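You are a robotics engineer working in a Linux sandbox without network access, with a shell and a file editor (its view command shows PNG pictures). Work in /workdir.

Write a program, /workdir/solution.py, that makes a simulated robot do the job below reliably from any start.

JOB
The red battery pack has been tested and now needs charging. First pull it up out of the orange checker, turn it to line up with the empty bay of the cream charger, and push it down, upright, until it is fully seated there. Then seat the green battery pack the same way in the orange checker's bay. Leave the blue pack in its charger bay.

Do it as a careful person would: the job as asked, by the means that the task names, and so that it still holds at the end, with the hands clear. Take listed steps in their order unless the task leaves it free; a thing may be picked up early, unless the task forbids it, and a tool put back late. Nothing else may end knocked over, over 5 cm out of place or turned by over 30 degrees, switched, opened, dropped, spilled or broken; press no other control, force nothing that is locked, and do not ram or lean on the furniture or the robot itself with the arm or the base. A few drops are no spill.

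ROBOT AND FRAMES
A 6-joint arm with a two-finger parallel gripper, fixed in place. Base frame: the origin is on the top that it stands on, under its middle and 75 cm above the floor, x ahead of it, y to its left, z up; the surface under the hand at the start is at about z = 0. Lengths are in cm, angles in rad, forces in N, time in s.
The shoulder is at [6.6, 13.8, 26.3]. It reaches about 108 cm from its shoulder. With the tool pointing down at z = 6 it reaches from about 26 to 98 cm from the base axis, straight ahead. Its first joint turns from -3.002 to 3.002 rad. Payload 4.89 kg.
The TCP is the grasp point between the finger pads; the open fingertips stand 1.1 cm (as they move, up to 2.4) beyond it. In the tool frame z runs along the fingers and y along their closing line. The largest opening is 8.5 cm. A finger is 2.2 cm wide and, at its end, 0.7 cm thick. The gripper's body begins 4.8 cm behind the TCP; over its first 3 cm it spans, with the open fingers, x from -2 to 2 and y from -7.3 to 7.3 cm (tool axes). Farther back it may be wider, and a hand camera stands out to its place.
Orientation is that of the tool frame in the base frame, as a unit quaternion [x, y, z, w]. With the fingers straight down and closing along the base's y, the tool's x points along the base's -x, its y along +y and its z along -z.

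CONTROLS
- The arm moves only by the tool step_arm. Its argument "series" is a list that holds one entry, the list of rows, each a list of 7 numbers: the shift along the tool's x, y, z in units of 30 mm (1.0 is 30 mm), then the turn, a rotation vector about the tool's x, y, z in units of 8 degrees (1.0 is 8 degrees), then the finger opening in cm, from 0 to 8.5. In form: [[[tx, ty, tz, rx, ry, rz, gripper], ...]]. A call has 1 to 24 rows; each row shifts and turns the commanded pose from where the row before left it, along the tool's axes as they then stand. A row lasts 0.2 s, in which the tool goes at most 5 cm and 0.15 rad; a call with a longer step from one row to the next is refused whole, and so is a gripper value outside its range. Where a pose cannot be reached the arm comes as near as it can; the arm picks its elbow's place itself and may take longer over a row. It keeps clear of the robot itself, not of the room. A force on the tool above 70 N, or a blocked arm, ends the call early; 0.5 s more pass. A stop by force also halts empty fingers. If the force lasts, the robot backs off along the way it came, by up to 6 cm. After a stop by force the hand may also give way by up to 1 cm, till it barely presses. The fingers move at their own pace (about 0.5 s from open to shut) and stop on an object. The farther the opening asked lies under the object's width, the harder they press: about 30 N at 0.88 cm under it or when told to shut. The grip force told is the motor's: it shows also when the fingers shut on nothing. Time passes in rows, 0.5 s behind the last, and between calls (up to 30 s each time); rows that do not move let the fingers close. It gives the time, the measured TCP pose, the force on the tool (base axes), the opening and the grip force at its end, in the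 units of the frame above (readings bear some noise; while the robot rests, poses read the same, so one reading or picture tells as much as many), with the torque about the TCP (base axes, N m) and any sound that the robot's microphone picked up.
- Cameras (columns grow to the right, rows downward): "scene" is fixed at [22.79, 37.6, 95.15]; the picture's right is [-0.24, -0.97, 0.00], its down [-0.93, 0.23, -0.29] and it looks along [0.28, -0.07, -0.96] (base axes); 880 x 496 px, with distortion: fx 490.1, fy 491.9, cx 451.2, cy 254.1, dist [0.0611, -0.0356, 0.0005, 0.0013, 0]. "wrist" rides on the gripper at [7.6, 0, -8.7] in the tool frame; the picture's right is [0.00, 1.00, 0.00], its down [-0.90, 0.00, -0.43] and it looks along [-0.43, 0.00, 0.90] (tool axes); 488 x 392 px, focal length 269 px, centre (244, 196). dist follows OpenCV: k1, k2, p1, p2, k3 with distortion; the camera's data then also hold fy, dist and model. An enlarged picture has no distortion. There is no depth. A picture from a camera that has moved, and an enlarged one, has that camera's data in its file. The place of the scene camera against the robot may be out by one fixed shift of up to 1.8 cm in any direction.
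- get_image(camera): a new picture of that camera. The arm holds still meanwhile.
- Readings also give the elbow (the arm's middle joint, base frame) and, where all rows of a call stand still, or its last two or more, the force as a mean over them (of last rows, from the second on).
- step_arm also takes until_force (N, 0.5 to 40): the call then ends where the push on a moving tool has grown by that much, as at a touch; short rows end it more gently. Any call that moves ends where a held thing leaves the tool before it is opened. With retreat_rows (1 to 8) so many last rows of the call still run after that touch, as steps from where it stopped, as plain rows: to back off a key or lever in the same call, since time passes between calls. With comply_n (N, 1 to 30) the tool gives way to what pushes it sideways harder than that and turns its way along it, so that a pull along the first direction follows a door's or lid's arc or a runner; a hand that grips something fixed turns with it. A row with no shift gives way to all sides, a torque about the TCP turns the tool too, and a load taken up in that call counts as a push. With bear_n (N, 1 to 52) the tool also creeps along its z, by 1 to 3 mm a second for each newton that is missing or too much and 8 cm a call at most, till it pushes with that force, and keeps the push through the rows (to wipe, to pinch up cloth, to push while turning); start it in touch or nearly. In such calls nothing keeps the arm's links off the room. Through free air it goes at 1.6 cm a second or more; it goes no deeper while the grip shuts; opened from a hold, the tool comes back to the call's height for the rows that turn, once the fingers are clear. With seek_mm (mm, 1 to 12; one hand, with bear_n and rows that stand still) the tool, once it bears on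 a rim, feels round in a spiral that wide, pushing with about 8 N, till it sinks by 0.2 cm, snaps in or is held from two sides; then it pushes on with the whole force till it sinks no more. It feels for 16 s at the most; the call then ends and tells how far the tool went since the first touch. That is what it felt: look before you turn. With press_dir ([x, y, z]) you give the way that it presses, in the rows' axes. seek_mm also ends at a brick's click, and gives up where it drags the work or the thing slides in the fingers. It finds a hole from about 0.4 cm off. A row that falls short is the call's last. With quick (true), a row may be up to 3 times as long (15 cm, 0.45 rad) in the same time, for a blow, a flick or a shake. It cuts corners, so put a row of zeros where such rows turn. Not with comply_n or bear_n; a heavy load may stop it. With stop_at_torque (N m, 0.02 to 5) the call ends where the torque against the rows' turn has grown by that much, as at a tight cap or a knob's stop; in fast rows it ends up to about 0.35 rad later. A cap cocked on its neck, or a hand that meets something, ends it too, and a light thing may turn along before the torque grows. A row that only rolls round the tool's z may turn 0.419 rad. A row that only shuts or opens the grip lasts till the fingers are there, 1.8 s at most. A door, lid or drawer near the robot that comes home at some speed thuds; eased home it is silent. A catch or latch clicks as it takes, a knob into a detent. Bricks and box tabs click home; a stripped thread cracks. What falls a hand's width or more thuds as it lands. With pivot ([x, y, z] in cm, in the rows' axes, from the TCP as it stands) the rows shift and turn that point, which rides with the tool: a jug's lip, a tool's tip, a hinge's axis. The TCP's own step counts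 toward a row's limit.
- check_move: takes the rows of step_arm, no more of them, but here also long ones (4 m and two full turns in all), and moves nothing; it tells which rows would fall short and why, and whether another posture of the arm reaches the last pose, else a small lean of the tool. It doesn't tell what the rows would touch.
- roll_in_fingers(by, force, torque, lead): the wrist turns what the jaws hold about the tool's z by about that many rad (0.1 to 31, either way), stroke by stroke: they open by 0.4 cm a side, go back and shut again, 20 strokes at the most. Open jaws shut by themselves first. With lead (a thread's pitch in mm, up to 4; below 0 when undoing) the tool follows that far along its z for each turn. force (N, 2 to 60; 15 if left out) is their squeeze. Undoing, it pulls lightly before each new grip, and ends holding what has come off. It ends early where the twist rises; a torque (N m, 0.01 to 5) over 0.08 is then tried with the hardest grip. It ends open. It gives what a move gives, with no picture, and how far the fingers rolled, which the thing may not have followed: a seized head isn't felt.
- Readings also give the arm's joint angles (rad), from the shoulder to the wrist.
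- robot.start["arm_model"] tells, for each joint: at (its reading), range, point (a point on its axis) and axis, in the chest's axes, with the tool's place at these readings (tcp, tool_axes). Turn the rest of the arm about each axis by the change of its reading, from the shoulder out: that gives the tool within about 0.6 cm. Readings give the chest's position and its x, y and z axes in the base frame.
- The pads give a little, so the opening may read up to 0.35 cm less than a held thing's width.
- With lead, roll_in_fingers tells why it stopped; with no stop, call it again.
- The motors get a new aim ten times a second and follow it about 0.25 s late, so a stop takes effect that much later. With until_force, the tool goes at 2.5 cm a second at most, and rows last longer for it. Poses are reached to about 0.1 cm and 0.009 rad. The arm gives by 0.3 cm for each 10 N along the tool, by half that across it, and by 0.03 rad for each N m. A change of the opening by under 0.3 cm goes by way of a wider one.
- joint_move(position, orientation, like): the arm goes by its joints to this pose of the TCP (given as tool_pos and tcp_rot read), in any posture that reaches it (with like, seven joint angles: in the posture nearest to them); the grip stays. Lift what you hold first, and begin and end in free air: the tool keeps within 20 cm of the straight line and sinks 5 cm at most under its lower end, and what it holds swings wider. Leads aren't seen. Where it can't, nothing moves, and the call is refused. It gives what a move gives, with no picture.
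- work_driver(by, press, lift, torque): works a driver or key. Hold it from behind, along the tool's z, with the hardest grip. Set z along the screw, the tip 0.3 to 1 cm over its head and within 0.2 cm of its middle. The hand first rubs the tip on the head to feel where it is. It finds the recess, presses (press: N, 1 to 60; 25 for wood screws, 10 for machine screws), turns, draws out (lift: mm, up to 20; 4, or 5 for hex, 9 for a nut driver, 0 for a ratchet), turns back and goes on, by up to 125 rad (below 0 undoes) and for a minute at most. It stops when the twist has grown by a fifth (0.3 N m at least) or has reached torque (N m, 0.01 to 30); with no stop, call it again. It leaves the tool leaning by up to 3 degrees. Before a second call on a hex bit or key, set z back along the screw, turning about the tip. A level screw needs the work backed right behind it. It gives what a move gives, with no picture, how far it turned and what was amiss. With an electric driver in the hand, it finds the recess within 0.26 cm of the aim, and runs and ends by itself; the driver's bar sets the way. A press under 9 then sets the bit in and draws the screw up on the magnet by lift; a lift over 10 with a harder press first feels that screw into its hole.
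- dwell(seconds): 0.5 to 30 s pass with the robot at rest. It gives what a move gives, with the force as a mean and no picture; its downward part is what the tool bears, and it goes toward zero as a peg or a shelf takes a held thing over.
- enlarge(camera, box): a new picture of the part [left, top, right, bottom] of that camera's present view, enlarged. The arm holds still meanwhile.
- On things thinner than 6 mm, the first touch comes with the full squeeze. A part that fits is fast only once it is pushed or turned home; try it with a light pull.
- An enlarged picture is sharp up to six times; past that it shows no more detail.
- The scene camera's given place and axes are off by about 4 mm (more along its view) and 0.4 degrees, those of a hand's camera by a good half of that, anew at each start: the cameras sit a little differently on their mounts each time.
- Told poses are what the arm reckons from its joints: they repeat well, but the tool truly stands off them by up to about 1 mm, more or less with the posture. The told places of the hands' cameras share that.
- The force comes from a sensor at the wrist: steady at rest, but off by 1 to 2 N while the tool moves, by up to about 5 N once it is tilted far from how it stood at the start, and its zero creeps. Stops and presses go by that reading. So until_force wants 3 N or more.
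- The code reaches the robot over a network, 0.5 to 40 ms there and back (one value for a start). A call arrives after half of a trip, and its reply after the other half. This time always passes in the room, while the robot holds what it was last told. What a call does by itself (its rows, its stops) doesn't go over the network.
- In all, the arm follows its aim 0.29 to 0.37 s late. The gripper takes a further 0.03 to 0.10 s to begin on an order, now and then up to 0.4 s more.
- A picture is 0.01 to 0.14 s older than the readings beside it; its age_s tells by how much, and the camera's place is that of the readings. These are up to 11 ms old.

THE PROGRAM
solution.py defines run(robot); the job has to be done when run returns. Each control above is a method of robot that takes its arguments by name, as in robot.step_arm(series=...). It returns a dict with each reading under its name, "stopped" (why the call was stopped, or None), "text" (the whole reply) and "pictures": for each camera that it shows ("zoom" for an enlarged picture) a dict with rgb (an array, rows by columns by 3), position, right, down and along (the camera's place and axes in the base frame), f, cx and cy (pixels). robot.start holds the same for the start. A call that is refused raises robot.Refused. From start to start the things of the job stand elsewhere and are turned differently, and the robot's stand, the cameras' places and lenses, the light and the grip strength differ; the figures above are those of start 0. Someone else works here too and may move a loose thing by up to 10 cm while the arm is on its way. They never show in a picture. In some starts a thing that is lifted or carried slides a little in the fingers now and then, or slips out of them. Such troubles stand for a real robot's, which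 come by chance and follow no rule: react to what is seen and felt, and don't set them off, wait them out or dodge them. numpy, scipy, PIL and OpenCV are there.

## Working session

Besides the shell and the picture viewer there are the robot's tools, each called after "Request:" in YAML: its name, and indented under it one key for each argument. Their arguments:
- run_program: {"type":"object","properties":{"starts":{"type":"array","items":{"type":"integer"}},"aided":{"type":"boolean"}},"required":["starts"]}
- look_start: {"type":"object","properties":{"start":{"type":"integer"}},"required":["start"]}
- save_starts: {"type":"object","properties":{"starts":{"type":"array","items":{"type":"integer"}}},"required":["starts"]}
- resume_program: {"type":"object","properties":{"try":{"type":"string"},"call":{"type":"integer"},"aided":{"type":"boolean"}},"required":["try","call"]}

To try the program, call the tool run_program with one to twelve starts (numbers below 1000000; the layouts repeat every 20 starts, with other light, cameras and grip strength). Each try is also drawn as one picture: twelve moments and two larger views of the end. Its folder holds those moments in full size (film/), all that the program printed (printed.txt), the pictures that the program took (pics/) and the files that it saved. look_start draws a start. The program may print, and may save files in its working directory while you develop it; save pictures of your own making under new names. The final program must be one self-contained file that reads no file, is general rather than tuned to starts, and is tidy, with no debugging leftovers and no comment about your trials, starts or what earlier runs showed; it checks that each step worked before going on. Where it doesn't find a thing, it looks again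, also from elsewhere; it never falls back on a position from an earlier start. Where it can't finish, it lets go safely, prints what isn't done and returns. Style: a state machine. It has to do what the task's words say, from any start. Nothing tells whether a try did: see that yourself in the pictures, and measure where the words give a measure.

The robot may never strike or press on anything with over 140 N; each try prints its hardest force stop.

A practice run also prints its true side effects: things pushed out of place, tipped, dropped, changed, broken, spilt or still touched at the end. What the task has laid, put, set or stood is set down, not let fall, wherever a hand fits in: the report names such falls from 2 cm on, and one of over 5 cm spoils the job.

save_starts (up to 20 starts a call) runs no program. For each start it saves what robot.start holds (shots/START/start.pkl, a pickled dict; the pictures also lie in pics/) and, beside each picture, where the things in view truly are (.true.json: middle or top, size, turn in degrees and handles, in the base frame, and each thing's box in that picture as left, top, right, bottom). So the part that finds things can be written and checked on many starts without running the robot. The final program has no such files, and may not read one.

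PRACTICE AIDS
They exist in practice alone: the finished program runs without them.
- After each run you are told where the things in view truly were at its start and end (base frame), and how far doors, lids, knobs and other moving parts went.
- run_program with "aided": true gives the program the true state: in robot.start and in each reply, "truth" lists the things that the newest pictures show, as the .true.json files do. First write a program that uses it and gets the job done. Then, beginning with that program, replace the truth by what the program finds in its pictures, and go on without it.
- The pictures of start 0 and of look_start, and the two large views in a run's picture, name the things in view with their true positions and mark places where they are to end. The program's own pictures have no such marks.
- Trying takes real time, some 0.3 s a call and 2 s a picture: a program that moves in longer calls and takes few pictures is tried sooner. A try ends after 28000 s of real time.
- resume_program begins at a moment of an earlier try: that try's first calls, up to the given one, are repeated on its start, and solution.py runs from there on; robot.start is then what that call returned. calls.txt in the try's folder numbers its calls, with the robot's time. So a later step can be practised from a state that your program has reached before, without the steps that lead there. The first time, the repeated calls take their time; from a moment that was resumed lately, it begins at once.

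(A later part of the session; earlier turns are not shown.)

```bash
cd /workdir && cat dev/parts/5_job.py
```

```text
# ------------------------------------------------------------------------------------------------
# The state machine
# ------------------------------------------------------------------------------------------------

SURVEY_HEIGHT, INSPECT_HEIGHT, INSPECT_BACK = 27.0, 15.0, 6.0
# Where to look from for a pack: ahead of and beside its likely place, and the hand's bearing.
VANTAGES = ((-14, 0, 0), (0, 0, 90), (-28, 0, 90), (-28, 0, -90), (0, 0, -90), (5, -15, 0),
            (5, 15, 0))
DEVICE_SUPPORT, PACK_SUPPORT = 0.65, 0.5  # the share of a model's edges that has to be seen
LEAST_HOLD = 2.0  # how far a pack should reach in between the pads to be carried off
TOUCH_FORCE, SEAT_FORCE, PULL_FORCE = 5.0, 10.0, 25.0
SEAT_TOLERANCE = 0.9
SEAT_OFFSETS = ((0, 0), (0, 0), (0.25, 0), (-0.25, 0), (0, 0.25), (0, -0.25), (0.5, 0), (-0.5, 0))


class State(Enum):
    FIND_DEVICES = auto()
    CALIBRATE = auto()
    MEASURE_CHARGER = auto()
    SURVEY = auto()
    FIND_PACK = auto()
    PLAN = auto()
    GRASP = auto()
    LIFT = auto()
    CARRY = auto()
    INSERT = auto()
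    PRESS = auto()
    CHECK_SEAT = auto()
    PUT_ASIDE = auto()
    SET_DOWN = auto()
    RECOVER = auto()
    FINAL_CHECK = auto()
    DONE = auto()


MOST_VISITS = {State.FIND_DEVICES: 4, State.PLAN: 50, State.CHECK_SEAT: 8, State.PUT_ASIDE: 6,
               State.FINAL_CHECK: 3}
MOST_VISITS_OTHERWISE = 200


class Job:
    """Each state is the method of its name; it checks its own result and gives the next state."""

    def __init__(self, robot):
        self.robot, self.arm = robot, Arm(robot)
        self.kinematics = Kinematics(robot.start)
        self.bench = Bench(self.kinematics)
        self.targets = {"red": self.bench.charger, "green": self.bench.checker}
        self.to_seat = list(self.targets)
        self.visits = Counter()
        self.course = None  # the plan that is being carried out
        self.in_hand = None  # the held pack's pose in the tool frame
        self.misses = 0  # how often the held pack has failed to go into its bay

    def run(self):
        state = State.FIND_DEVICES
        try:
            while state is not State.DONE:
                self.visits[state] += 1
                if self.visits[state] > MOST_VISITS.get(state, MOST_VISITS_OTHERWISE):
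                    raise Stuck(f"too many tries at {state.name}")
                state = getattr(self, state.name.lower())()
            print("Done: the red pack is seated in the charger and the green pack in the checker.")
        except (Stuck, self.robot.Refused) as reason:
            self.give_up(reason)

    @property
    def colour(self):
        return self.to_seat[0]

    @property
    def held_pack(self):
        return self.arm.tool @ self.in_hand

    def seat_of(self, colour):
        return self.targets[colour].seat(self.targets[colour].free_bay)

    # Moving

    def over(self, point, height, bearing, back=0.0):
        """A tool pose over a point, drawn back to the camera's side and kept near the work area."""
        heading = self.kinematics.azimuth(point) + bearing * DEG
        point = point - back * turn(heading * Z) @ X
        outside = self.bench.beyond_area(point)[0]
        position = point[:2] - unit(outside) * max(np.linalg.norm(outside) - 7, 0)
        return self.kinematics.pointing_down([*position, height], heading)

    def travel(self, goal):
        """Take the empty hand to a pose over the things; True if it got there."""
        for _ in range(2):
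            path = None if goal is None else self.bench.route(self.arm.tool, goal, self.arm.opening)
            if path is None:
                return False
            if self.arm.follow(path, TRAVEL_SPEED):
                return True
        return False

    def rise(self):
        tool = self.arm.tool
        if tool[2, 3] < HOVER_HEIGHT - 0.3:
            self.arm.follow([at_height(tool, HOVER_HEIGHT)], CARRY_SPEED)

    def move_pack(self, goals, speed, until_force=None):
        return self.arm.follow([goal @ inverse(self.in_hand) for goal in goals], speed, until_force)

    def let_go(self):
        """Open just as wide as there is room for, draw the hand up and then open it fully."""
        opening = self.course.grasp.opening
        if self.arm.opening == 0:
            opening = max(opening, self.arm.width + 0.8)
        self.arm.set_opening(opening)
        if self.arm.width < self.arm.opening - 0.4:
            self.arm.set_opening(opening)
        self.in_hand = None
        self.rise()
        self.arm.set_opening(FULL_OPENING)

    def release(self):
        self.bench.packs[self.colour] = self.held_pack
        self.let_go()

    # Sensing

    def is_holding(self):
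        return abs(self.arm.width - self.course.grasp.width) < 0.5

    def hold_depth(self):
        return tip_reach(self.arm.width) - apply(self.in_hand, PACK_CORNERS)[:, 2].min()

    def check_hold(self, side_play=0.05):
        """Measure how the pack sits in the fingers; False if it is no longer there."""
        if not self.is_holding():
            return False
        pack = self.held_pack
        corners = apply(pack, PACK_CORNERS)
        view = self.arm.look_closely(np.vstack([corners, corners - 3 * Z]))
        pads = self.arm.tool @ pose((tip_reach(self.arm.width) - PAD_DEPTH) * Z)
        seen, support = fit_held_pack(view, self.colour, pack, pads, side_play,
                                      self.bench.boxes(self.colour))
        if support > 0.3:
            self.in_hand = inverse(self.arm.tool) @ seen
        return True

    def overview(self):
        """A whole wrist picture. Devices that it shows to have been moved are followed."""
        view = self.arm.look()
        self.bench.overviews.append(view)
        for device in self.bench.devices:
            self.follow_device(device, view, self.bench.pack_boxes(), least_move=0.6)
        return view

    def follow_device(self, device, view, others, least_move=0.0):
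        """Seek a device round its last place in a wide view; True if it was found."""
        frame, support = fit_device([view], device, device.frame, others)
        if support < 0.8:
            rough = match_device(view, device, device.frame[:3, 3], 14)
            frame, support = fit_device([view], device, rough, others)
        edges = device.edges(apply(inverse(frame), view.eye))
        found = support >= 0.8 and view.shows(apply(frame, edges[:, 0]), others).mean() > 0.5
        if found and distance(frame, device.frame) + 5 * twist(frame, device.frame) > least_move:
            self.bench.move_device(device, frame)
        return found

    def look_at_device(self, device):
        hx, hy = device.half
        corners = list(product((-hx, hx), (-hy, hy), (0, RIM_HEIGHT)))
        return self.arm.look_closely(apply(device.frame, corners))

    def track_device(self, device):
        """Measure a device's pose closely from where the hand is; True if that worked."""
        others = self.bench.pack_boxes()
        if self.in_hand is not None:
            others = self.bench.pack_boxes(self.colour) + [pack_box(self.held_pack)]
        frame, support = fit_device([self.look_at_device(device)], device, device.frame, others)
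        if support < DEVICE_SUPPORT:
            return self.follow_device(device, self.arm.look(), others)
        self.bench.move_device(device, frame)
        return True

    def track_pack(self, colour, expected, leeway):
        """Measure a resting pack from where the hand is; False unless it is about as expected."""
        view = self.arm.look_closely(apply(expected, PACK_CORNERS))
        pack, support = fit_pack([view], colour, [expected], ON_BENCH, self.bench.boxes(colour))
        if support < PACK_SUPPORT or distance(pack, expected) > leeway or twist(pack, expected) > 0.2:
            return False
        self.bench.packs[colour] = pack
        return True

    def sightings(self, view, colour, centre, radius, least_score=0.0):
        """Rough poses of what may be that pack, within a radius of a point and near the work area."""
        def wanted(point):
            return np.linalg.norm((point - centre)[:2]) < radius and self.bench.overhang(point) < 32

        found = spot_packs(view, colour, self.bench.boxes(colour), wanted)
        return [pack for pack, score in found if score > least_score]

    def search(self, colour):
        """Yield places where the pack may be: its last one, then those seen from various vantages."""
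        centre = self.bench.checker.frame[:3, 3]
        if colour in self.bench.packs:
            centre = self.bench.packs.pop(colour)[:3, 3]
            yield centre
        outward = turn(self.kinematics.azimuth(centre) * Z)
        for radius, least_score in ((48, 2 * LEAST_PACK_AREA), (80, 0.0)):
            for ahead, aside, bearing in VANTAGES:
                point = centre + outward @ [ahead, aside, 0]
                if self.travel(self.over(point, SURVEY_HEIGHT, bearing)):
                    seen = self.sightings(self.overview(), colour, centre, radius, least_score)
                    yield from sorted((pack[:3, 3] for pack in seen[:2]),
                                      key=lambda place: np.linalg.norm(place - centre))
            seen = self.sightings(self.arm.look("scene"), colour, centre, radius, least_score)
            yield from (pack[:3, 3] for pack in seen)

    def inspect(self, colour, place):
        """Look at a place from two sides; the pose of the pack if it is at or near that place."""
        eyes, views, rough = [], [], []

        def worth(tool):
            view = self.arm.view_from(tool)
            around = place + np.array(list(product((-3, 0, 3), (-3, 0, 3), (0, 2))))
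            in_sight = view.shows(around, self.bench.boxes(colour)).mean()
            apart = min((angle_between(view.eye - place, eye - place) for eye in eyes), default=0)
            return in_sight + 4 * min(apart, 0.7) - 0.1 * twist(tool, self.arm.tool)

        for _ in range(4):
            tools = [self.over(place, INSPECT_HEIGHT, bearing, INSPECT_BACK)
                     for bearing in range(-150, 151, 30)]
            if not self.travel(max((t for t in tools if t is not None), key=worth, default=None)):
                return None
            overview = self.overview()
            eyes.append(overview.eye)
            seen = self.sightings(overview, colour, place, 15)
            if not seen:
                if len(eyes) > len(views) + 1:
                    return None
                continue
            if np.linalg.norm((seen[0][:3, 3] - place)[:2]) > 5:
                eyes, views, rough = eyes[-1:], [], []
            place = seen[0][:3, 3]
            views.append(self.arm.look_closely(place + 4.5 * np.vstack([np.eye(3), -np.eye(3)])))
            rough.append(seen[0])
            if len(views) > 1:
                pack, support = fit_loose_pack(views, colour, rough, self.bench.boxes(colour))
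                if support > PACK_SUPPORT + 0.15 * (len(views) == 2):
                    return pack
        return None

    def locate(self, colour):
        """Search for a pack and measure its pose; True if it was found."""
        tried = []
        for place in self.search(colour):
            if sum(np.linalg.norm((place - old)[:2]) < 4 for old in tried) < 2:
                tried.append(place)
                pack = self.inspect(colour, place)
                if pack is not None:
                    self.bench.packs[colour] = settled(pack)
                    return True
        return False

    # States

    def find_devices(self):
        """Find both devices with the scene camera, swinging the arm out of its way if need be."""
        home, shoulder = self.arm.tool, pose(self.kinematics.shoulder)
        swings = (0, 25) if self.visits[State.FIND_DEVICES] == 1 else (25, 0)
        missing = [self.bench.checker, self.bench.charger]
        for angle in swings + (50,):
            aside = shoulder @ pose(rotation=turn(angle * DEG * Z)) @ inverse(shoulder) @ home
            if distance(aside, self.arm.tool) > 1 and not self.travel(aside):
                continue
            view = self.arm.look("scene")
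            for device in list(missing):
                rough = match_device(view, device, shoulder[:3, 3], 105)
                frame, support = fit_device([view], device, rough)
                if support > DEVICE_SUPPORT:
                    device.frame = frame
                    missing.remove(device)
            if not missing:
                return State.CALIBRATE
        raise Stuck(f"the {missing[0].name} was not found")

    def calibrate(self):
        """Look at the checker from three sides, to learn both its pose and the wrist camera's."""
        checker, calibration = self.bench.checker, self.arm.calibrations["wrist"]
        if not self.travel(self.over(checker.frame[:3, 3], SURVEY_HEIGHT, -90)):
            return State.FIND_DEVICES
        view = self.arm.look()
        wood, points = view.from_above(checker.frame[:3, 3], 14, 0.0, 0.5)
        gains = calibration.gains * BENCH_RGB / np.median(wood[view.shows(points)], axis=0)
        calibration.gains = gains / gains.mean()
        self.bench.packs["red"] = checker.seat(0)
        if not self.track_device(checker):
            return State.FIND_DEVICES
        views = [self.look_at_device(checker) for bearing in (-90, 0, 90)
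                 if self.travel(self.over(checker.frame[:3, 3], HOVER_HEIGHT, bearing))]
        frame, support = fit_device(views, checker, checker.frame, self.bench.pack_boxes(),
                                    calibration)
        if len(views) < 2 or support < 0.8:
            calibration.mount = pose()
            return State.FIND_DEVICES
        self.bench.move_device(checker, frame)
        return State.MEASURE_CHARGER

    def measure_charger(self):
        """Measure the charger from near by and see which of its bays holds the blue pack."""
        charger = self.bench.charger
        for bearing in (0, -60, 60):
            vantage = self.over(charger.frame[:3, 3], INSPECT_HEIGHT, bearing, INSPECT_BACK / 2)
            if not (self.travel(vantage) and self.track_device(charger)):
                continue
            view, seats = self.overview(), [charger.seat(bay) for bay in (0, 1)]
            patch = PackPatch(view, "blue", between(*seats, 0.5)[:3, 3], 9, charger.boxes(), 100)
            blue = score_poses([patch], seats)
            if np.ptp(blue) > 3 * LEAST_PACK_AREA:
                charger.free_bay = int(blue.argmin())
                self.bench.packs["blue"] = seats[blue.argmax()]
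                return State.SURVEY
        return State.FIND_DEVICES

    def survey(self):
        """Find the pack that waits for its turn, so that the hand and its load keep clear of it."""
        for colour in self.to_seat[1:]:
            self.locate(colour)
        return State.FIND_PACK

    def find_pack(self):
        if not self.locate(self.colour):
            raise Stuck(f"the {self.colour} pack was not found")
        return State.PLAN

    def plan(self):
        self.course = self.bench.plan(self.colour, self.seat_of(self.colour))
        if self.course is None:
            raise Stuck(f"the hand can't get at the {self.colour} pack where it is")
        return State.GRASP

    def grasp(self):
        """Come down round the pack and grip it, seeing before and after that it hasn't been moved."""
        grasp, packs, colour = self.course.grasp, self.bench.packs, self.colour
        self.arm.opening = grasp.opening
        if self.travel(hovering(packs[colour] @ grasp.tool)):
            if not self.track_pack(colour, packs[colour], leeway=1.0):
                return State.RECOVER
            tool = packs[colour] @ grasp.tool
            if self.arm.follow([hovering(tool), tool], FEEL_SPEED, TOUCH_FORCE):
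                if not self.track_pack(colour, packs[colour], leeway=0.6):
                    return State.RECOVER
                self.arm.set_opening(0)
                if self.is_holding():
                    self.in_hand = squared_by_pads(inverse(self.arm.tool) @ packs[colour])
                    self.misses = 0
                    in_seat = is_in_seat(self.held_pack, self.seat_of(colour))
                    return State.PRESS if in_seat else State.LIFT
        self.bench.failed_grasps.append((packs[colour] @ grasp.tool, grasp.opening))
        return State.RECOVER

    def lift(self):
        """Pull the pack straight up till it clears the bays; take it afresh if it stays behind."""
        source = self.bench.packs[self.colour]
        snagged = not self.move_pack([at_carry_height(self.held_pack)], FEEL_SPEED, PULL_FORCE)
        if not self.check_hold():
            return State.RECOVER
        if distance(self.held_pack, source) < 2 and (snagged or self.hold_depth() < LEAST_HOLD):
            self.course = Plan(self.course.grasp, at_height(self.held_pack, source[2, 3]), False)
            return State.SET_DOWN
        return State.LIFT if hangs_low(self.held_pack) else State.CARRY

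    def carry(self):
        """Take the pack one leg on toward its goal, turning it on the way, and check the hold."""
        goal = self.seat_of(self.colour) if self.course.into_bay else self.course.goal
        start, goal = self.arm.tool, at_carry_height(goal)
        leg = self.bench.next_leg(self.colour, start, self.in_hand, goal, self.course)
        if leg is None:
            return State.PUT_ASIDE
        self.arm.follow(leg, CARRY_SPEED)
        tipped = angle_between(start[2, :3], self.arm.tool[2, :3]) > 0.3
        if not self.check_hold(side_play=0.5 if tipped else 0.05):
            return State.RECOVER
        if distance(at_height(self.held_pack, goal[2, 3]), goal) < 0.7 and twist(self.held_pack, goal) < 0.15:
            return State.INSERT if self.course.into_bay else State.SET_DOWN
        return State.LIFT if hangs_low(self.held_pack) else State.CARRY

    def insert(self):
        """Line the pack up over the bay, as both are seen now, and lower it till it touches."""
        if self.misses >= len(SEAT_OFFSETS):
            return State.PUT_ASIDE
        offset, device = pose([*SEAT_OFFSETS[self.misses], 0]), self.targets[self.colour]
        self.misses += 1
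        if not self.track_device(device):
            self.move_pack([shifted(self.held_pack, 4 * Z)], CARRY_SPEED)
            self.track_device(device)
            return State.CARRY
        seat = self.seat_of(self.colour) @ offset
        above = at_height(seat, self.held_pack[2, 3])
        if distance(self.held_pack, above) > 1.3:
            return State.LIFT
        self.move_pack([above, shifted(seat, -1.4 * Z)], CREEP_SPEED, TOUCH_FORCE)
        if not self.check_hold():
            return State.RECOVER
        return State.PRESS if self.held_pack[2, 3] < seat[2, 3] + SEAT_TOLERANCE else State.LIFT

    def press(self):
        """Push down in small steps till the bay's floor pushes back firmly, then let go."""
        unloaded = min(self.arm.force[2], 1.0)
        for _ in range(6):
            self.arm.follow([shifted(self.arm.tool, -0.55 * Z)], CREEP_SPEED)
            if not self.is_holding():
                return State.RECOVER
            if self.arm.force[2] - unloaded > SEAT_FORCE:
                self.release()
                return State.CHECK_SEAT
        return State.RECOVER

    def check_seat(self):
        """Measure from two sides that the pack stands upright on the floor of its bay."""
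        pack = self.inspect(self.colour, self.seat_of(self.colour)[:3, 3])
        seat = self.seat_of(self.colour)
        if pack is not None and is_in_seat(pack, seat) and pack[2, 3] < seat[2, 3] + 0.3:
            self.bench.packs[self.to_seat.pop(0)] = seat
        return State.FIND_PACK if self.to_seat else State.FINAL_CHECK

    def put_aside(self):
        """Change course to the nearest bare place, to take the pack afresh from there."""
        pack, grasp = self.held_pack, replace(self.course.grasp, tool=inverse(self.in_hand))
        spots = self.bench.free_spots(pack[:3, 3], self.colour)
        goal = self.bench.resting_place(self.colour, pack, grasp, RESTS[:5], spots)
        if goal is None:
            self.course = Plan(grasp, shifted(pack, -lowest_point(pack) * Z), False)
            return State.SET_DOWN
        self.course = Plan(grasp, goal, False)
        return State.CARRY

    def set_down(self):
        """Lower the pack till something bears it, and let go."""
        goal = self.course.goal
        self.move_pack([at_height(goal, self.held_pack[2, 3]), shifted(goal, -1.5 * Z)],
                       CREEP_SPEED, TOUCH_FORCE)
        self.release()
        return State.FIND_PACK

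    def recover(self):
        """After a lost or missed pack: set down what the fingers still pinch, and look anew."""
        packs, lost = self.bench.packs, self.in_hand is not None
        if lost:
            print(f"The {self.colour} pack slipped from the grip; looking for it.")
            packs[self.colour] = at_height(self.held_pack, PACK_HALF[2])
            if self.arm.width > 0.5:
                self.move_pack([shifted(self.held_pack, -lowest_point(self.held_pack) * Z)],
                               CREEP_SPEED, TOUCH_FORCE)
        self.let_go()
        if lost and any(distance(packs[self.colour], packs[other]) < 16
                        for other in self.to_seat[1:] if other in packs):
            return State.SURVEY
        return State.FIND_PACK

    def final_check(self):
        """See that both packs are still in their bays, and leave the hand well clear of them."""
        for colour, device in self.targets.items():
            for bearing in (0, -60, 60):
                vantage = self.over(self.seat_of(colour)[:3, 3], INSPECT_HEIGHT, bearing, INSPECT_BACK)
                if (self.travel(vantage) and self.track_device(device)
                        and self.track_pack(colour, self.seat_of(colour), leeway=0.7)):
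                    break
            else:
                self.to_seat.append(colour)
        if self.to_seat:
            return State.FIND_PACK
        self.travel(self.over(self.bench.checker.frame[:3, 3], SURVEY_HEIGHT, 0))
        return State.DONE

    def give_up(self, reason):
        """Set down whatever is held, draw the hand back and say what isn't done."""
        try:
            state = State.PUT_ASIDE
            for _ in range(10):
                if self.in_hand is not None:
                    state = getattr(self, state.name.lower())()
            if self.in_hand is not None:
                self.recover()
            self.rise()
        except self.robot.Refused as refusal:
            print(f"The hand could not be drawn back: {refusal}")
        undone = [f"the {colour} pack is not seated in the {self.targets[colour].name}"
                  for colour in self.to_seat]
        print(f"Not done ({reason}): {'; '.join(undone) or 'the last check is missing'}.")


def run(robot):
    Job(robot).run()
```

```bash
cd /workdir && cat dev/harness.py dev/x_nudge.py dev/b.sh dev/edit.py dev/util.py dev/show.py; ls runs | tail -20
```

```text
# ---- development harness ----
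import pickle, time, traceback
np.set_printoptions(precision=2, suppress=True, linewidth=200)
_LOG = open('log.txt', 'w')
def log(*a): print(*a, file=_LOG, flush=True)
def _fmt(x):
    if isinstance(x, np.ndarray) and x.shape == (4, 4): return f"<{x[:3,3]} yaw {yaw_of(x)/DEG:.0f} tilt {tilt_of(x)/DEG:.0f}>"
    if isinstance(x, (tuple, list)): return '(' + ', '.join(_fmt(y) for y in x[:4]) + ')'
    if isinstance(x, (float, np.floating)): return f"{x:.2f}"
    if isinstance(x, Plan): return f"plan bay={x.into_bay} w={x.grasp.width} open={x.grasp.opening:.1f} slant={x.grasp.slant/DEG:.0f} at={x.grasp.tool[:3,3]} goal={_fmt(x.goal)}"
    return str(x)
class _Robot:
    def __init__(s, r): s.r = r; s.start = r.start; s.Refused = r.Refused; s.n = 0; s.truth = r.start.get('truth'); s.shown = None
    def _t(s, r):
        if r.get('truth'):
            t = [(x['centre'], x['yaw'], x['tilt']) for x in r['truth'] if x['name'] == 'battery pack'][:2]
            if t != s.shown: log('        TRUE', t); s.shown = t
    def step_arm(s, **k):
        r = s.r.step_arm(**k); s.n += 1; s.last = r
        log('     step', s.n, len(k['series'][0]), 't', r['clock'], r['tool_pos'], 'F', r['ft_force'], 'w', r['gripper_width'], r['gripper_force'], (r['stopped'] or '')[:50], [l[:90] for l in r['text'].split('\n') if 'reach' in l or 'sound' in l or 'heard' in l] or '')
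        return r
    def _p(s, r):
        s.n += 1; s._t(r); return r
    def get_image(s, **k): return s._p(s.r.get_image(**k))
    def enlarge(s, **k): return s._p(s.r.enlarge(**k))
def _trace(owner, name, dump=False):
    f = owner[name] if isinstance(owner, dict) else getattr(owner, name)
    def g(*a, **k):
        t0 = time.process_time(); r = f(*a, **k)
        log('   ', name, f'#{_R.n}', _fmt(r), f'{time.process_time()-t0:.1f}s')
        if dump: _dump(f'{_R.n:03d}_{name}.pkl', a)
        return r
    if isinstance(owner, dict): owner[name] = g
    else: setattr(owner, name, g)
def _plain(x):
    if isinstance(x, (View, Box, Calibration, Device, Bench, Kinematics)): return ('@', type(x).__name__, {k: _plain(v) for k, v in x.__dict__.items() if not (k == 'rgb' and isinstance(x, View))})
    if isinstance(x, (list, tuple)): return type(x)(_plain(y) for y in x)
    return None if callable(x) else x
def _dump(n, a): pickle.dump(_plain(a), open(n, 'wb'))
for _n in ('fit_device', 'fit_pack', 'fit_held_pack', 'spot_packs'): _trace(globals(), _n, True)
_trace(Bench, 'plan', True)
_SEQ = []
def _state(st):
    f = getattr(Job, st.name.lower())
    def g(self):
        log(st.name); _SEQ.append(st.name[:4].lower()); return f(self)
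    setattr(Job, st.name.lower(), g)
for _s in State:
    if _s is not State.DONE: _state(_s)
def run(robot):
    global _R
    _R = _Robot(robot)
    try: Job(_R).run()
    except Exception: log(traceback.format_exc()); print(traceback.format_exc()[-600:])
    print(' '.join(_SEQ[3:]))

def _nudge(self):
    arm = self.arm
    for dev, st, dr in ((self.bench.checker, np.array([-4.6, 2.6, 5.0]), X), (self.bench.charger, np.array([7.8, 2.1, 5.0]), -X)):
        t = dev.frame @ pose(st, TOOL_DOWN); arm.opening = 0.5
        self.travel(hovering(t)); arm.follow([t], FEEL_SPEED, 6)
        for k in range(5):
            arm.follow([shifted(arm.tool, 0.4 * dev.frame[:3, :3] @ dr)], CREEP_SPEED)
            print(dev.name, arm.force, arm.tool[:3, 3])
            if np.linalg.norm(arm.force) > 8: break
        arm.follow([t, hovering(t)], CARRY_SPEED); arm.set_opening(8.5); arm.look()
    return State.DONE
Job.find_pack = _nudge
python3 /workdir/dev/brief.py "$@" | sed -e 's/ w2.\(2\|19\|21\) / /g; s/#[0-9]*([0-9]*r) w[468]\.[5-9][0-9]* Fz[-0-9.]* //g; s/the force on the tool c\?/touch/g; s/the held thing left th.\?/LEFT/g; s/ Fz[-0-9.]*//g; s/bay=True w=2.2 open=4.8/BAY/; s/|GRASP f[^ ]*:\(0\.[7-9].\|1.00\) f[^ ]*:\(0\.[7-9].\|1.00\)/|Gok/'
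def sub(f,a,b,n=1):
    s=open(f).read(); assert s.count(a)>=1,(f,a)
    assert n!=1 or s.count(a)==1,(f,a,s.count(a))
    open(f,'w').write(s.replace(a,b))
G,V,A,P,J=[f'/workdir/dev/parts/{n}.py' for n in ('1_geometry','2_vision','3_arm','4_plan','5_job')]
import sys,pickle,json,time,os,glob; sys.path.insert(0,'/workdir/dev')
from sol import *
from mont import mont
np.set_printoptions(precision=2,suppress=True,linewidth=200)
def load(f,cal,w=None):
    d=pickle.load(open(f,'rb')); P=list(d['pictures'].values())[0]; tool=pose(*d['tool']); w=d.get('width',w)
    v=View(P,cal,[Box(tool,*b) for b in hand_blocks(w)]); v.truth=d.get('truth'); v.tool=tool; v.name=f.split('/')[-1]; v.w=w
    return v
def draw(v,frame,edges_from,boxes=(),im=None,col=(0,255,255),k=1):
    if im is None: im=cv2.resize(np.ascontiguousarray(v.raw[:,:,::-1]),None,fx=k,fy=k,interpolation=cv2.INTER_CUBIC)
    e=edges_from(apply(inverse(frame),v.eye)); p=apply(frame,e[:,0]); p=p[v.shows(p,boxes)]
    for u in v.project(p): cv2.circle(im,tuple((((u+.5)*k-.5)*16).astype(int).tolist()),10,col,-1,cv2.LINE_AA,4)
    return im
def tpose(t): return pose(t.get('centre',t.get('top')),turn(Z*t['yaw']*DEG))
import sol as _sol
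def _obj(x):
    if isinstance(x,tuple) and len(x)==3 and isinstance(x[0],str) and x[0]=='@':
        o=object.__new__(getattr(_sol,x[1])); o.__dict__.update({k:_obj(v) for k,v in x[2].items()})
        if x[1]=='View': o.rgb=(o.raw*o.calibration.gains).astype(np.float32)
        return o
    if isinstance(x,(list,tuple)): return type(x)(_obj(y) for y in x)
    return x
def args(f): return _obj(pickle.load(open(f,'rb')))
def bgr(v): return np.ascontiguousarray(np.clip(v.rgb,0,255).astype(np.uint8)[:,:,::-1])
def like(v,c): return (np.dstack([v.likeness(c)[0]]*3)*255).astype(np.uint8)
def fmt(x): return f"<{x[:3,3]} yaw {yaw_of(x)/DEG:.0f} tilt {tilt_of(x)/DEG:.0f}>"
import sys; sys.path.insert(0,'/workdir/dev')
from util import *
# usage: show.py run n1 n2 ...   -> dev/a.png
run=sys.argv[1]; ims=[];names=[]
def fit(im,h=330): k=min(h/im.shape[0],420/im.shape[1]); return cv2.resize(im,None,fx=k,fy=k,interpolation=cv2.INTER_AREA)
for n in sys.argv[2:]:
    f=sorted(glob.glob(f'/workdir/runs/{run}/{int(n):03d}_*pack*.pkl')+glob.glob(f'/workdir/runs/{run}/{int(n):03d}_*device*.pkl'))[0]; a=args(f)
    col=a[1] if isinstance(a[1],str) else 'blue'
    for v in (a[0] if isinstance(a[0],list) else [a[0]]):
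        ims+=[fit(bgr(v)),fit(like(v,col))]; names+=[n,col]
cv2.imwrite('/workdir/dev/a.png',mont(ims,4,names))
003_start7
003_start8
003_start9
004_start9
005_start4
007_start10
007_start9
008_start1
008_start11
008_start12
008_start14
008_start4
008_start5
008_start7
010_start13
010_start15
010_start16
010_start17
010_start5
010_start7
```

```bash
cd /workdir && sh dev/b.sh 010_start17 010_start5 010_start13 010_start15 | cut -c1-3500; ls runs/010_start17 | head -80
```

```text
== 010_start17
|FIND_ |CALIB |MEASU |SURVE f21[80.9,-17.8,3.9]-118/109:0.25 f25[84.5,-21.5,10.4]178/5:0.26 f28[84.7,-21.3,10.3]-177/10:0.29 f36[34.5,3.8,3.6]79/0:0.93 
FIND_ f42[69.3,-3.0,5.2]-90/0:0.95 |PLAN #42 BAY slant=0 at=[0. 0. 1.6] goal=<[77.17 -23.15 5.2] 180/0> |Gok 
LIFT #48(8r) T[69.2,-3.0,8.4]-90/1 [34.4,3.8,3.6]78/0 f49[69.2,-3.0,8.4]-90/0:0.98 
CARRY #50(2r) T[69.0,-4.3,8.5]-95/1 [34.4,3.8,3.6]78/0 f51[69.0,-4.3,8.5]-95/0:1.00 
CARRY #52(16r) T[73.2,-23.2,8.3]-180/0 [34.4,3.8,3.6]78/0 f53[73.2,-23.2,8.3]-180/0:1.00 
CARRY #54(4r) T[77.2,-23.2,8.4]179/1 [34.4,3.8,3.6]78/0 f55[77.2,-23.2,8.4]179/0:0.81 
INSER #57(20r) row 16: touch T[77.2,-23.2,5.2]-180/1 [34.4,3.8,3.6]78/0 f58[77.2,-23.2,5.2]-180/0:1.00 |PRESS |CHECK T[34.4,3.8,3.6]78/0 f69[77.3,-23.2,5.2]-180/0:0.95 
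FIND_ f75[34.5,3.8,3.5]79/0:0.99 |PLAN #75 BAY slant=0 at=[0. 0. 1.6] goal=<[69.27 -2.96 5.2] -90/0> |Gok 
LIFT #81(11r) T[34.4,3.8,8.4]78/0 f82[34.4,3.8,8.4]78/0:1.00 
CARRY #83(24r) #84(3r) T[69.3,0.8,8.4]-90/0 f85[69.3,0.8,8.4]-90/0:1.00 
CARRY #86(4r) T[69.3,-3.0,8.4]-90/0 f87[69.3,-2.9,8.4]-90/0:0.95 
INSER #89(20r) row 15: touch T f90[69.3,-3.0,5.2]-90/0:1.00 |PRESS |CHECK f100[69.4,-3.1,5.2]-90/0:0.87 |FINAL
== 010_start5
|FIND_ |CALIB |MEASU |SURVE f21[40.0,59.5,3.6]10/0:0.97 
FIND_ f28[58.1,53.9,5.2]-45/0:0.95 |PLAN #28 BAY slant=0 at=[0. 0. 1.6] goal=<[77.99 45.24 5.2] -135/0> |Gok 
LIFT #34(8r) T[58.1,53.9,8.4]-45/0 [40.0,59.4,3.6]11/0 f35[58.1,53.9,8.4]-45/0:0.97 
CARRY #36(2r) T[59.0,52.6,8.4]-52/0 [40.0,59.4,3.6]11/0 f37[59.0,52.7,8.4]-52/0:1.00 
CARRY #38(15r) w0.0 row 15: LEFT|RECOV 
FIND_ T[71.7,42.1,3.6]-110/0 [40.0,59.4,3.6]11/0 f47[71.7,42.1,3.6]-110/0:0.97 |PLAN #47 BAY slant=0 at=[0. 0. 1.6] goal=<[77.99 45.24 5.2] -135/0> |Gok 
LIFT #53(11r) T[71.8,42.1,8.3]-110/0 [40.0,59.4,3.6]11/0 f54[71.8,42.1,8.3]-110/0:1.00 
CARRY #55(7r) T[75.2,42.5,8.0]-135/1 [40.0,59.4,3.6]11/0 f56[75.2,42.5,8.0]-135/1:1.00 
LIFT #57(2r) T[75.2,42.5,8.4]-135/1 [40.0,59.4,3.6]11/0 f58[75.2,42.5,8.4]-135/1:1.00 
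CARRY #59(4r) T[78.0,45.3,8.5]-135/0 [40.0,59.4,3.6]11/0 f60[78.0,45.3,8.4]-135/0:0.89 
INSER #62(20r) row 16: touch T[40.0,59.4,3.6]11/0 f63[78.0,45.3,5.2]-135/0:1.00 |PRESS |CHECK T[40.0,59.4,3.6]11/0 f74[78.0,45.3,5.2]-135/1:0.88 
FIND_ f81[40.1,59.4,3.6]11/0:0.94 |PLAN #81 BAY slant=0 at=[0. 0. 1.6] goal=<[58.13 53.94 5.2] -45/0> |Gok 
LIFT #87(11r) T[40.0,59.4,8.4]11/0 f88[40.0,59.4,8.4]11/0:1.00 
CARRY #89(12r) T[55.5,56.6,8.4]-45/0 f90[55.4,56.6,8.4]-45/0:0.94 
CARRY #91(4r) T[58.1,54.0,8.5]-45/0 f92[58.1,54.0,8.5]-45/0:1.00 
INSER T[58.1,53.9,8.5]-45/0 #94(20r) row 16: touch T f95[58.2,53.9,5.2]-45/0:1.00 |PRESS |CHECK f106[58.2,54.0,5.2]-45/1:0.89 |FINAL
== 010_start13
|FIND_ |CALIB |MEASU |SURVE f21[23.4,94.8,5.0]84/13:0.28 f30[10.9,60.5,3.6]66/0:0.98 
FIND_ f36[8.1,84.2,5.2]-0/0:0.91 |PLAN #36 BAY slant=10 at=[0.21 0. 1.59] goal=<[28.25 92.08 5.2] -90/0> |Gok 
LIFT #43(8r) T[8.0,84.2,8.4]0/0 [10.9,60.5,3.6]67/0 f44[8.0,84.2,8.3]0/0:1.00 
CARRY #45(2r) T[9.5,84.3,8.4]-6/0 [10.9,60.5,3.6]67/0 f46[9.5,84.3,8.3]-6/0:1.00 
CARRY #47(15r) w0.0 row 15: LEFT|RECOV 
FIND_ T[25.5,86.2,3.6]-65/0 [10.9,60.5,3.6]67/0 f56[25.5,86.1,3.6]-65/0:0.94 |PLAN #56 BAY slant=10 at=[0.21 0. 1.59] goal=<[28.25 92.08 5.2] -90/0> |Gok 
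LIFT #62(11r) T[25.4,86.1,8.4]-65/0 [10.9,60.5,3.6]67/0 f63[25.5,86.1,8.3]-65/0:1.00 
CARRY #64(7r) T[28.3,88.2,8.4]-90/0 [10.9,60.5,3.6]67/0 f65[28.3,88.2,8.4]-90/0:0.89 
CARRY #66(4r) T[28.2,92.1,8.4]-90/0 [10.9,60.5,3.6]67/0 f67[28.2,92.1,8.4]-90/0:1.00 
INSER T[28.2,92.1,8.5]-90/0 [10.9,60.5,3.6]67/0 #69(20r) row 16: touch T[10.9,60.5,3.6]67/0 f70[28.3,92.1,5.2]-90/0:0.97 |PRESS |CHECK f81[28.3,92.2,5.2]-89/1:0.89 
FIND_ f87[10.9,60.5,3.6]67/0:0.98 |PLAN #87 BAY slant=0 at=[0. 0. 1.6] goal=<[8.05 84.16 5.2] -0/0> |Gok 
LIFT #93(11r) T[10.9,60.5,8.4]67/0 f94[10.9,60.5,8.4]67/0:0.91 
CARRY #95(19r) T[11.9,84.1,8.4]0/0 f96[11.9,84.1,8.5]0/0:0.97 
CARRY #97(4r) T[8.1,84.2,7.8]0/0 f98[8.1,84.2,7.8]0/0:0.95 
INSER #100(18r) row 13: touch T f101[8.0,84.2,5.3]-0/0:1.00 |PRESS |CHECK T f112[8.1,84.1,5.3]-1/1:0.88 |FINAL
== 010_start15
|FIND_ |CALIB |MEASU |SURVE f21[-0.7,61.5,3.6]-77/0:0.99 
FIND_ f27[8.0,79.2,5.2]0/0:0.96 |PLAN #27 BAY slant=0 at=[0. 0. 1.6] goal=<[28.21 87.09 5.2] -90/0> |Gok 
LIFT #33(8r) T[8.0,79.2,8.4]0/0 [-0.7,61.5,3.6]-77/0 f34[8.1,79.2,8.4]0/0:1.00 
CARRY #35(2r) T[9.3,78.9,8.5]-5/0 [-0.7,61.5,3.6]-77/0 f36[9.4,78.9,8.5]-5/0:0.92 
CARRY #37(16r) w0.0 row 12: LEFT|RECOV 
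FIND_ T[17.1,77.0,3.6]-45/0 [-0.7,61.5,3.6]-77/0 f46[17.1,77.0,3.6]-45/0:0.99 |PLAN #46 BAY slant=0 at=[0. 0. 1.6] goal=<[28.21 87.09 5.2] -90/0> |Gok 
LIFT #52(11r) T[17.2,77.0,8.4]-45/0 [-0.7,61.5,3.6]-77/0 f53[17.2,77.0,8.4]-45/0:1.00 
CARRY #54(10r) T[28.2,83.4,8.5]-90/1 [-0.7,61.5,3.6]-77/0 f55[28.2,83.3,8.5]-90/1:1.00 
CARRY #56(4r) T[28.2,87.1,8.4]-90/1 [-0.7,61.5,3.6]-77/0 f57[28.2,87.1,8.4]-90/0:0.81 
INSER #59(20r) row 15: touch T[28.2,87.2,5.2]-90/1 [-0.7,61.5,3.6]-77/0 f60[28.2,87.2,5.2]-90/0:1.00 |PRESS |CHECK T[-0.7,61.5,3.6]-77/0 f71[28.3,87.3,5.2]-89/1:0.88 
FIND_ f77[-0.7,61.5,3.6]-77/0:0.97 |PLAN #77 BAY slant=0 at=[0. 0. 1.6] goal=<[8.02 79.19 5.2] 0/0> |Gok 
LIFT #83(11r) T[-0.6,61.5,7.4]-77/0 f84[-0.7,61.5,7.4]-77/0:1.00 
LIFT #85(4r) T[-0.6,61.5,8.5]-77/0 f86[-0.7,61.5,8.5]-77/0:1.00 
CARRY #87(14r) w0.0 |RECOV 
FIND_ T[2.3,80.2,3.6]-2/0 f97[2.3,80.2,3.5]-2/0:0.88 |PLAN #97 BAY slant=0 at=[0. 0. 1.6] goal=<[8.02 79.19 5.2] 0/0> |Gok 
LIFT #104(11r) T[2.2,80.2,8.3]-4/0 f105[2.1,80.2,8.5]-3/1:0.98 
CARRY #106(4r) T[4.3,79.2,8.3]-1/1 f107[4.2,79.2,8.5]0/0:0.81 
CARRY #108(4r) T[8.2,79.2,8.1]-1/1 f109[8.0,79.2,8.3]0/0:0.95 
INSER T[8.2,79.2,8.1]0/1 #111(20r) row 14: touch T[8.1,79.3,5.2]0/1 f112[8.0,79.3,5.3]0/1:1.00 |PRESS |CHECK T f123[8.1,79.3,5.2]-0/1:0.86 |FINAL
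001_fit_device.pkl
004_fit_device.pkl
010_fit_device.pkl
012_fit_device.pkl
013_fit_device.pkl
015_fit_device.pkl
015_spot_packs.pkl
017_fit_device.pkl
017_spot_packs.pkl
020_fit_device.pkl
020_spot_packs.pkl
021_fit_pack.pkl
024_fit_device.pkl
024_spot_packs.pkl
025_fit_pack.pkl
027_fit_device.pkl
027_spot_packs.pkl
028_fit_pack.pkl
030_fit_device.pkl
030_spot_packs.pkl
032_fit_device.pkl
032_spot_packs.pkl
035_fit_device.pkl
035_spot_packs.pkl
036_fit_pack.pkl
038_fit_device.pkl
038_spot_packs.pkl
041_fit_device.pkl
041_spot_packs.pkl
042_fit_pack.pkl
042_plan.pkl
044_fit_pack.pkl
046_fit_pack.pkl
049_fit_held_pack.pkl
051_fit_held_pack.pkl
053_fit_held_pack.pkl
055_fit_held_pack.pkl
056_fit_device.pkl
058_fit_held_pack.pkl
065_fit_device.pkl
065_spot_packs.pkl
068_fit_device.pkl
068_spot_packs.pkl
069_fit_pack.pkl
071_fit_device.pkl
071_spot_packs.pkl
074_fit_device.pkl
074_spot_packs.pkl
075_fit_pack.pkl
075_plan.pkl
077_fit_pack.pkl
079_fit_pack.pkl
082_fit_held_pack.pkl
085_fit_held_pack.pkl
087_fit_held_pack.pkl
088_fit_device.pkl
090_fit_held_pack.pkl
096_fit_device.pkl
096_spot_packs.pkl
099_fit_device.pkl
099_spot_packs.pkl
100_fit_pack.pkl
102_fit_device.pkl
103_fit_pack.pkl
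105_fit_device.pkl
106_fit_pack.pkl
calls.txt
film
film.png
log.txt
pics
printed.txt
solution.py
```

```bash
cd /workdir && awk 'length>100 {print FILENAME":"FNR": "$0}' dev/parts/*.py; python3 -m pyflakes dev/sol.py 2>&1 | head; python3 - <<'E'
import re,ast
s=open('/workdir/dev/sol.py').read()
t=ast.parse(s)
names=set()
for n in ast.walk(t):
    if isinstance(n,(ast.FunctionDef,ast.ClassDef)): names.add(n.name)
    if isinstance(n,ast.Name) and isinstance(n.ctx,ast.Store): names.add(n.id)
    if isinstance(n,ast.Attribute) and isinstance(n.ctx,ast.Store): names.add(n.attr)
    if isinstance(n,ast.alias): names.add(n.asname or n.name)
    if isinstance(n,ast.arg): names.add(n.arg)
for n in sorted(names):
    if len(re.findall(r'\b'+n+r'\b',s))<2: print('unused',n)
E
```

```text
dev/parts/1_geometry.py:1: """Move the red battery pack from the checker to the charger, then seat the green one in the checker.
dev/parts/1_geometry.py:239:     return Device("charger", cream, half=(6.2, 4.3), bays=((-3, 2.1), (3, 2.1)), control=(3.7, -1.9),
dev/parts/2_vision.py:171:     return placed(values), np.mean((marked > 0.3) & (np.abs(misses(values)) < 0.04 + 0.8 * pixel_size))
dev/parts/2_vision.py:208:     """A grid of rays through a part of a view, to judge which poses of a pack explain its colours."""
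dev/parts/2_vision.py:267:         if len(seeds) < keep and all(twist(guess, s) > 0.5 or distance(guess, s) > 1.5 for s in seeds):
dev/parts/2_vision.py:309:         for level, rest, yaw, seen in product((0, DECK_HEIGHT, RIM_HEIGHT), RESTS[:5], YAWS, SLEEVE_MIDDLES):
dev/parts/2_vision.py:318:     """Of some pack poses with their edges' support, the one that both colours and edges speak for."""
dev/parts/2_vision.py:320:     merits = scores / max(scores.max(), 8 * LEAST_PACK_AREA) + [1.5 * support for _, support in fits]
dev/parts/2_vision.py:325:     """The pack's pose from guesses near it, by colours and then by edges, and the edges' support."""
dev/parts/2_vision.py:340:     """The pose of a pack in the fingers, where it may have slid down and turned about the closing line."""
dev/parts/2_vision.py:368:     guesses = [pose(middle, yaw @ slope @ rest) for yaw, slope, rest in product(YAWS, slopes, RESTS)]
dev/parts/2_vision.py:373:     """The point nearest to the lines of sight from each view through its own guess of that point."""
dev/parts/3_arm.py:29:         self.span = sum(np.linalg.norm(in_plane @ (points[b] - points[a])) for a, b in ((1, 3), (3, 4)))
dev/parts/3_arm.py:78:         return pose(self.reading["tool_pos"], Rotation.from_quat(self.reading["tcp_rot"]).as_matrix())
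dev/parts/3_arm.py:106:                     need = max(distance(there, ahead[0]) / stride, twist(there, ahead[0]) / TURN_PER_ROW)
dev/parts/3_arm.py:107:                     there = ahead.pop(0) if need <= budget else between(there, ahead[0], budget / need)
dev/parts/4_plan.py:96:         return [box for d in self.devices for box in d.boxes(hollow=hollow)] + self.pack_boxes(without)
dev/parts/4_plan.py:126:         if not posture or not self.kinematics.posture(hovering(tool)) or posture[1][:, 2].min() < 13:
dev/parts/4_plan.py:138:         """Places of bare bench inside the work area, nearest first and well apart from each other."""
dev/parts/4_plan.py:161:                                          and goal[:3, 2] @ unit(self.kinematics.shoulder - spot) > 0.6)
dev/parts/4_plan.py:176:         """How to get the pack into the seat; failing that, upright; failing that, to a better place."""
dev/parts/4_plan.py:230:                 cost += 4 * max(wanted - np.linalg.norm(nearest_on_segment(spot, end[:2], via[:2]) - spot), 0)
dev/parts/4_plan.py:235:                        for offset, share in product((0, -3, 3, -6, 6, -9, 9), (0.5, 0.15, 0.85))), key=detour)
dev/parts/4_plan.py:240:             count = int(max(detour(via) / 2, abs(spin) / 0.1, np.linalg.norm(end_lean - lean) / 0.1)) + 2
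dev/parts/4_plan.py:241:             bend = np.clip(np.linalg.norm(via - a) / (np.linalg.norm(via - a) + np.linalg.norm(b - via) + 1e-9), 0.01, 0.99)
dev/parts/4_plan.py:243:             for share in np.linspace(0, 1, min(count, 60) if timing == TIMINGS[0] else min(2 * count, 90)):
dev/parts/4_plan.py:246:                 rotation = turn((heading + turned * spin) * Z) @ turn(lean + turned * (end_lean - lean))
dev/parts/5_job.py:185:         if support < PACK_SUPPORT or distance(pack, expected) > leeway or twist(pack, expected) > 0.2:
dev/parts/5_job.py:191:         """Rough poses of what may be that pack, within a radius of a point and near the work area."""
dev/parts/5_job.py:199:         """Yield places where the pack may be: its last one, then those seen from various vantages."""
dev/parts/5_job.py:339:         """Come down round the pack and grip it, seeing before and after that it hasn't been moved."""
dev/parts/5_job.py:380:         if distance(at_height(self.held_pack, goal[2, 3]), goal) < 0.7 and twist(self.held_pack, goal) < 0.15:
dev/parts/5_job.py:461:                 vantage = self.over(self.seat_of(colour)[:3, 3], INSPECT_HEIGHT, bearing, INSPECT_BACK)
python3.13: No module named pyflakes
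unused calibrate
unused carry
unused check_seat
unused final_check
unused find_devices
unused find_pack
unused insert
unused lift
unused measure_charger
unused press
unused put_aside
unused set_down
unused survey
```

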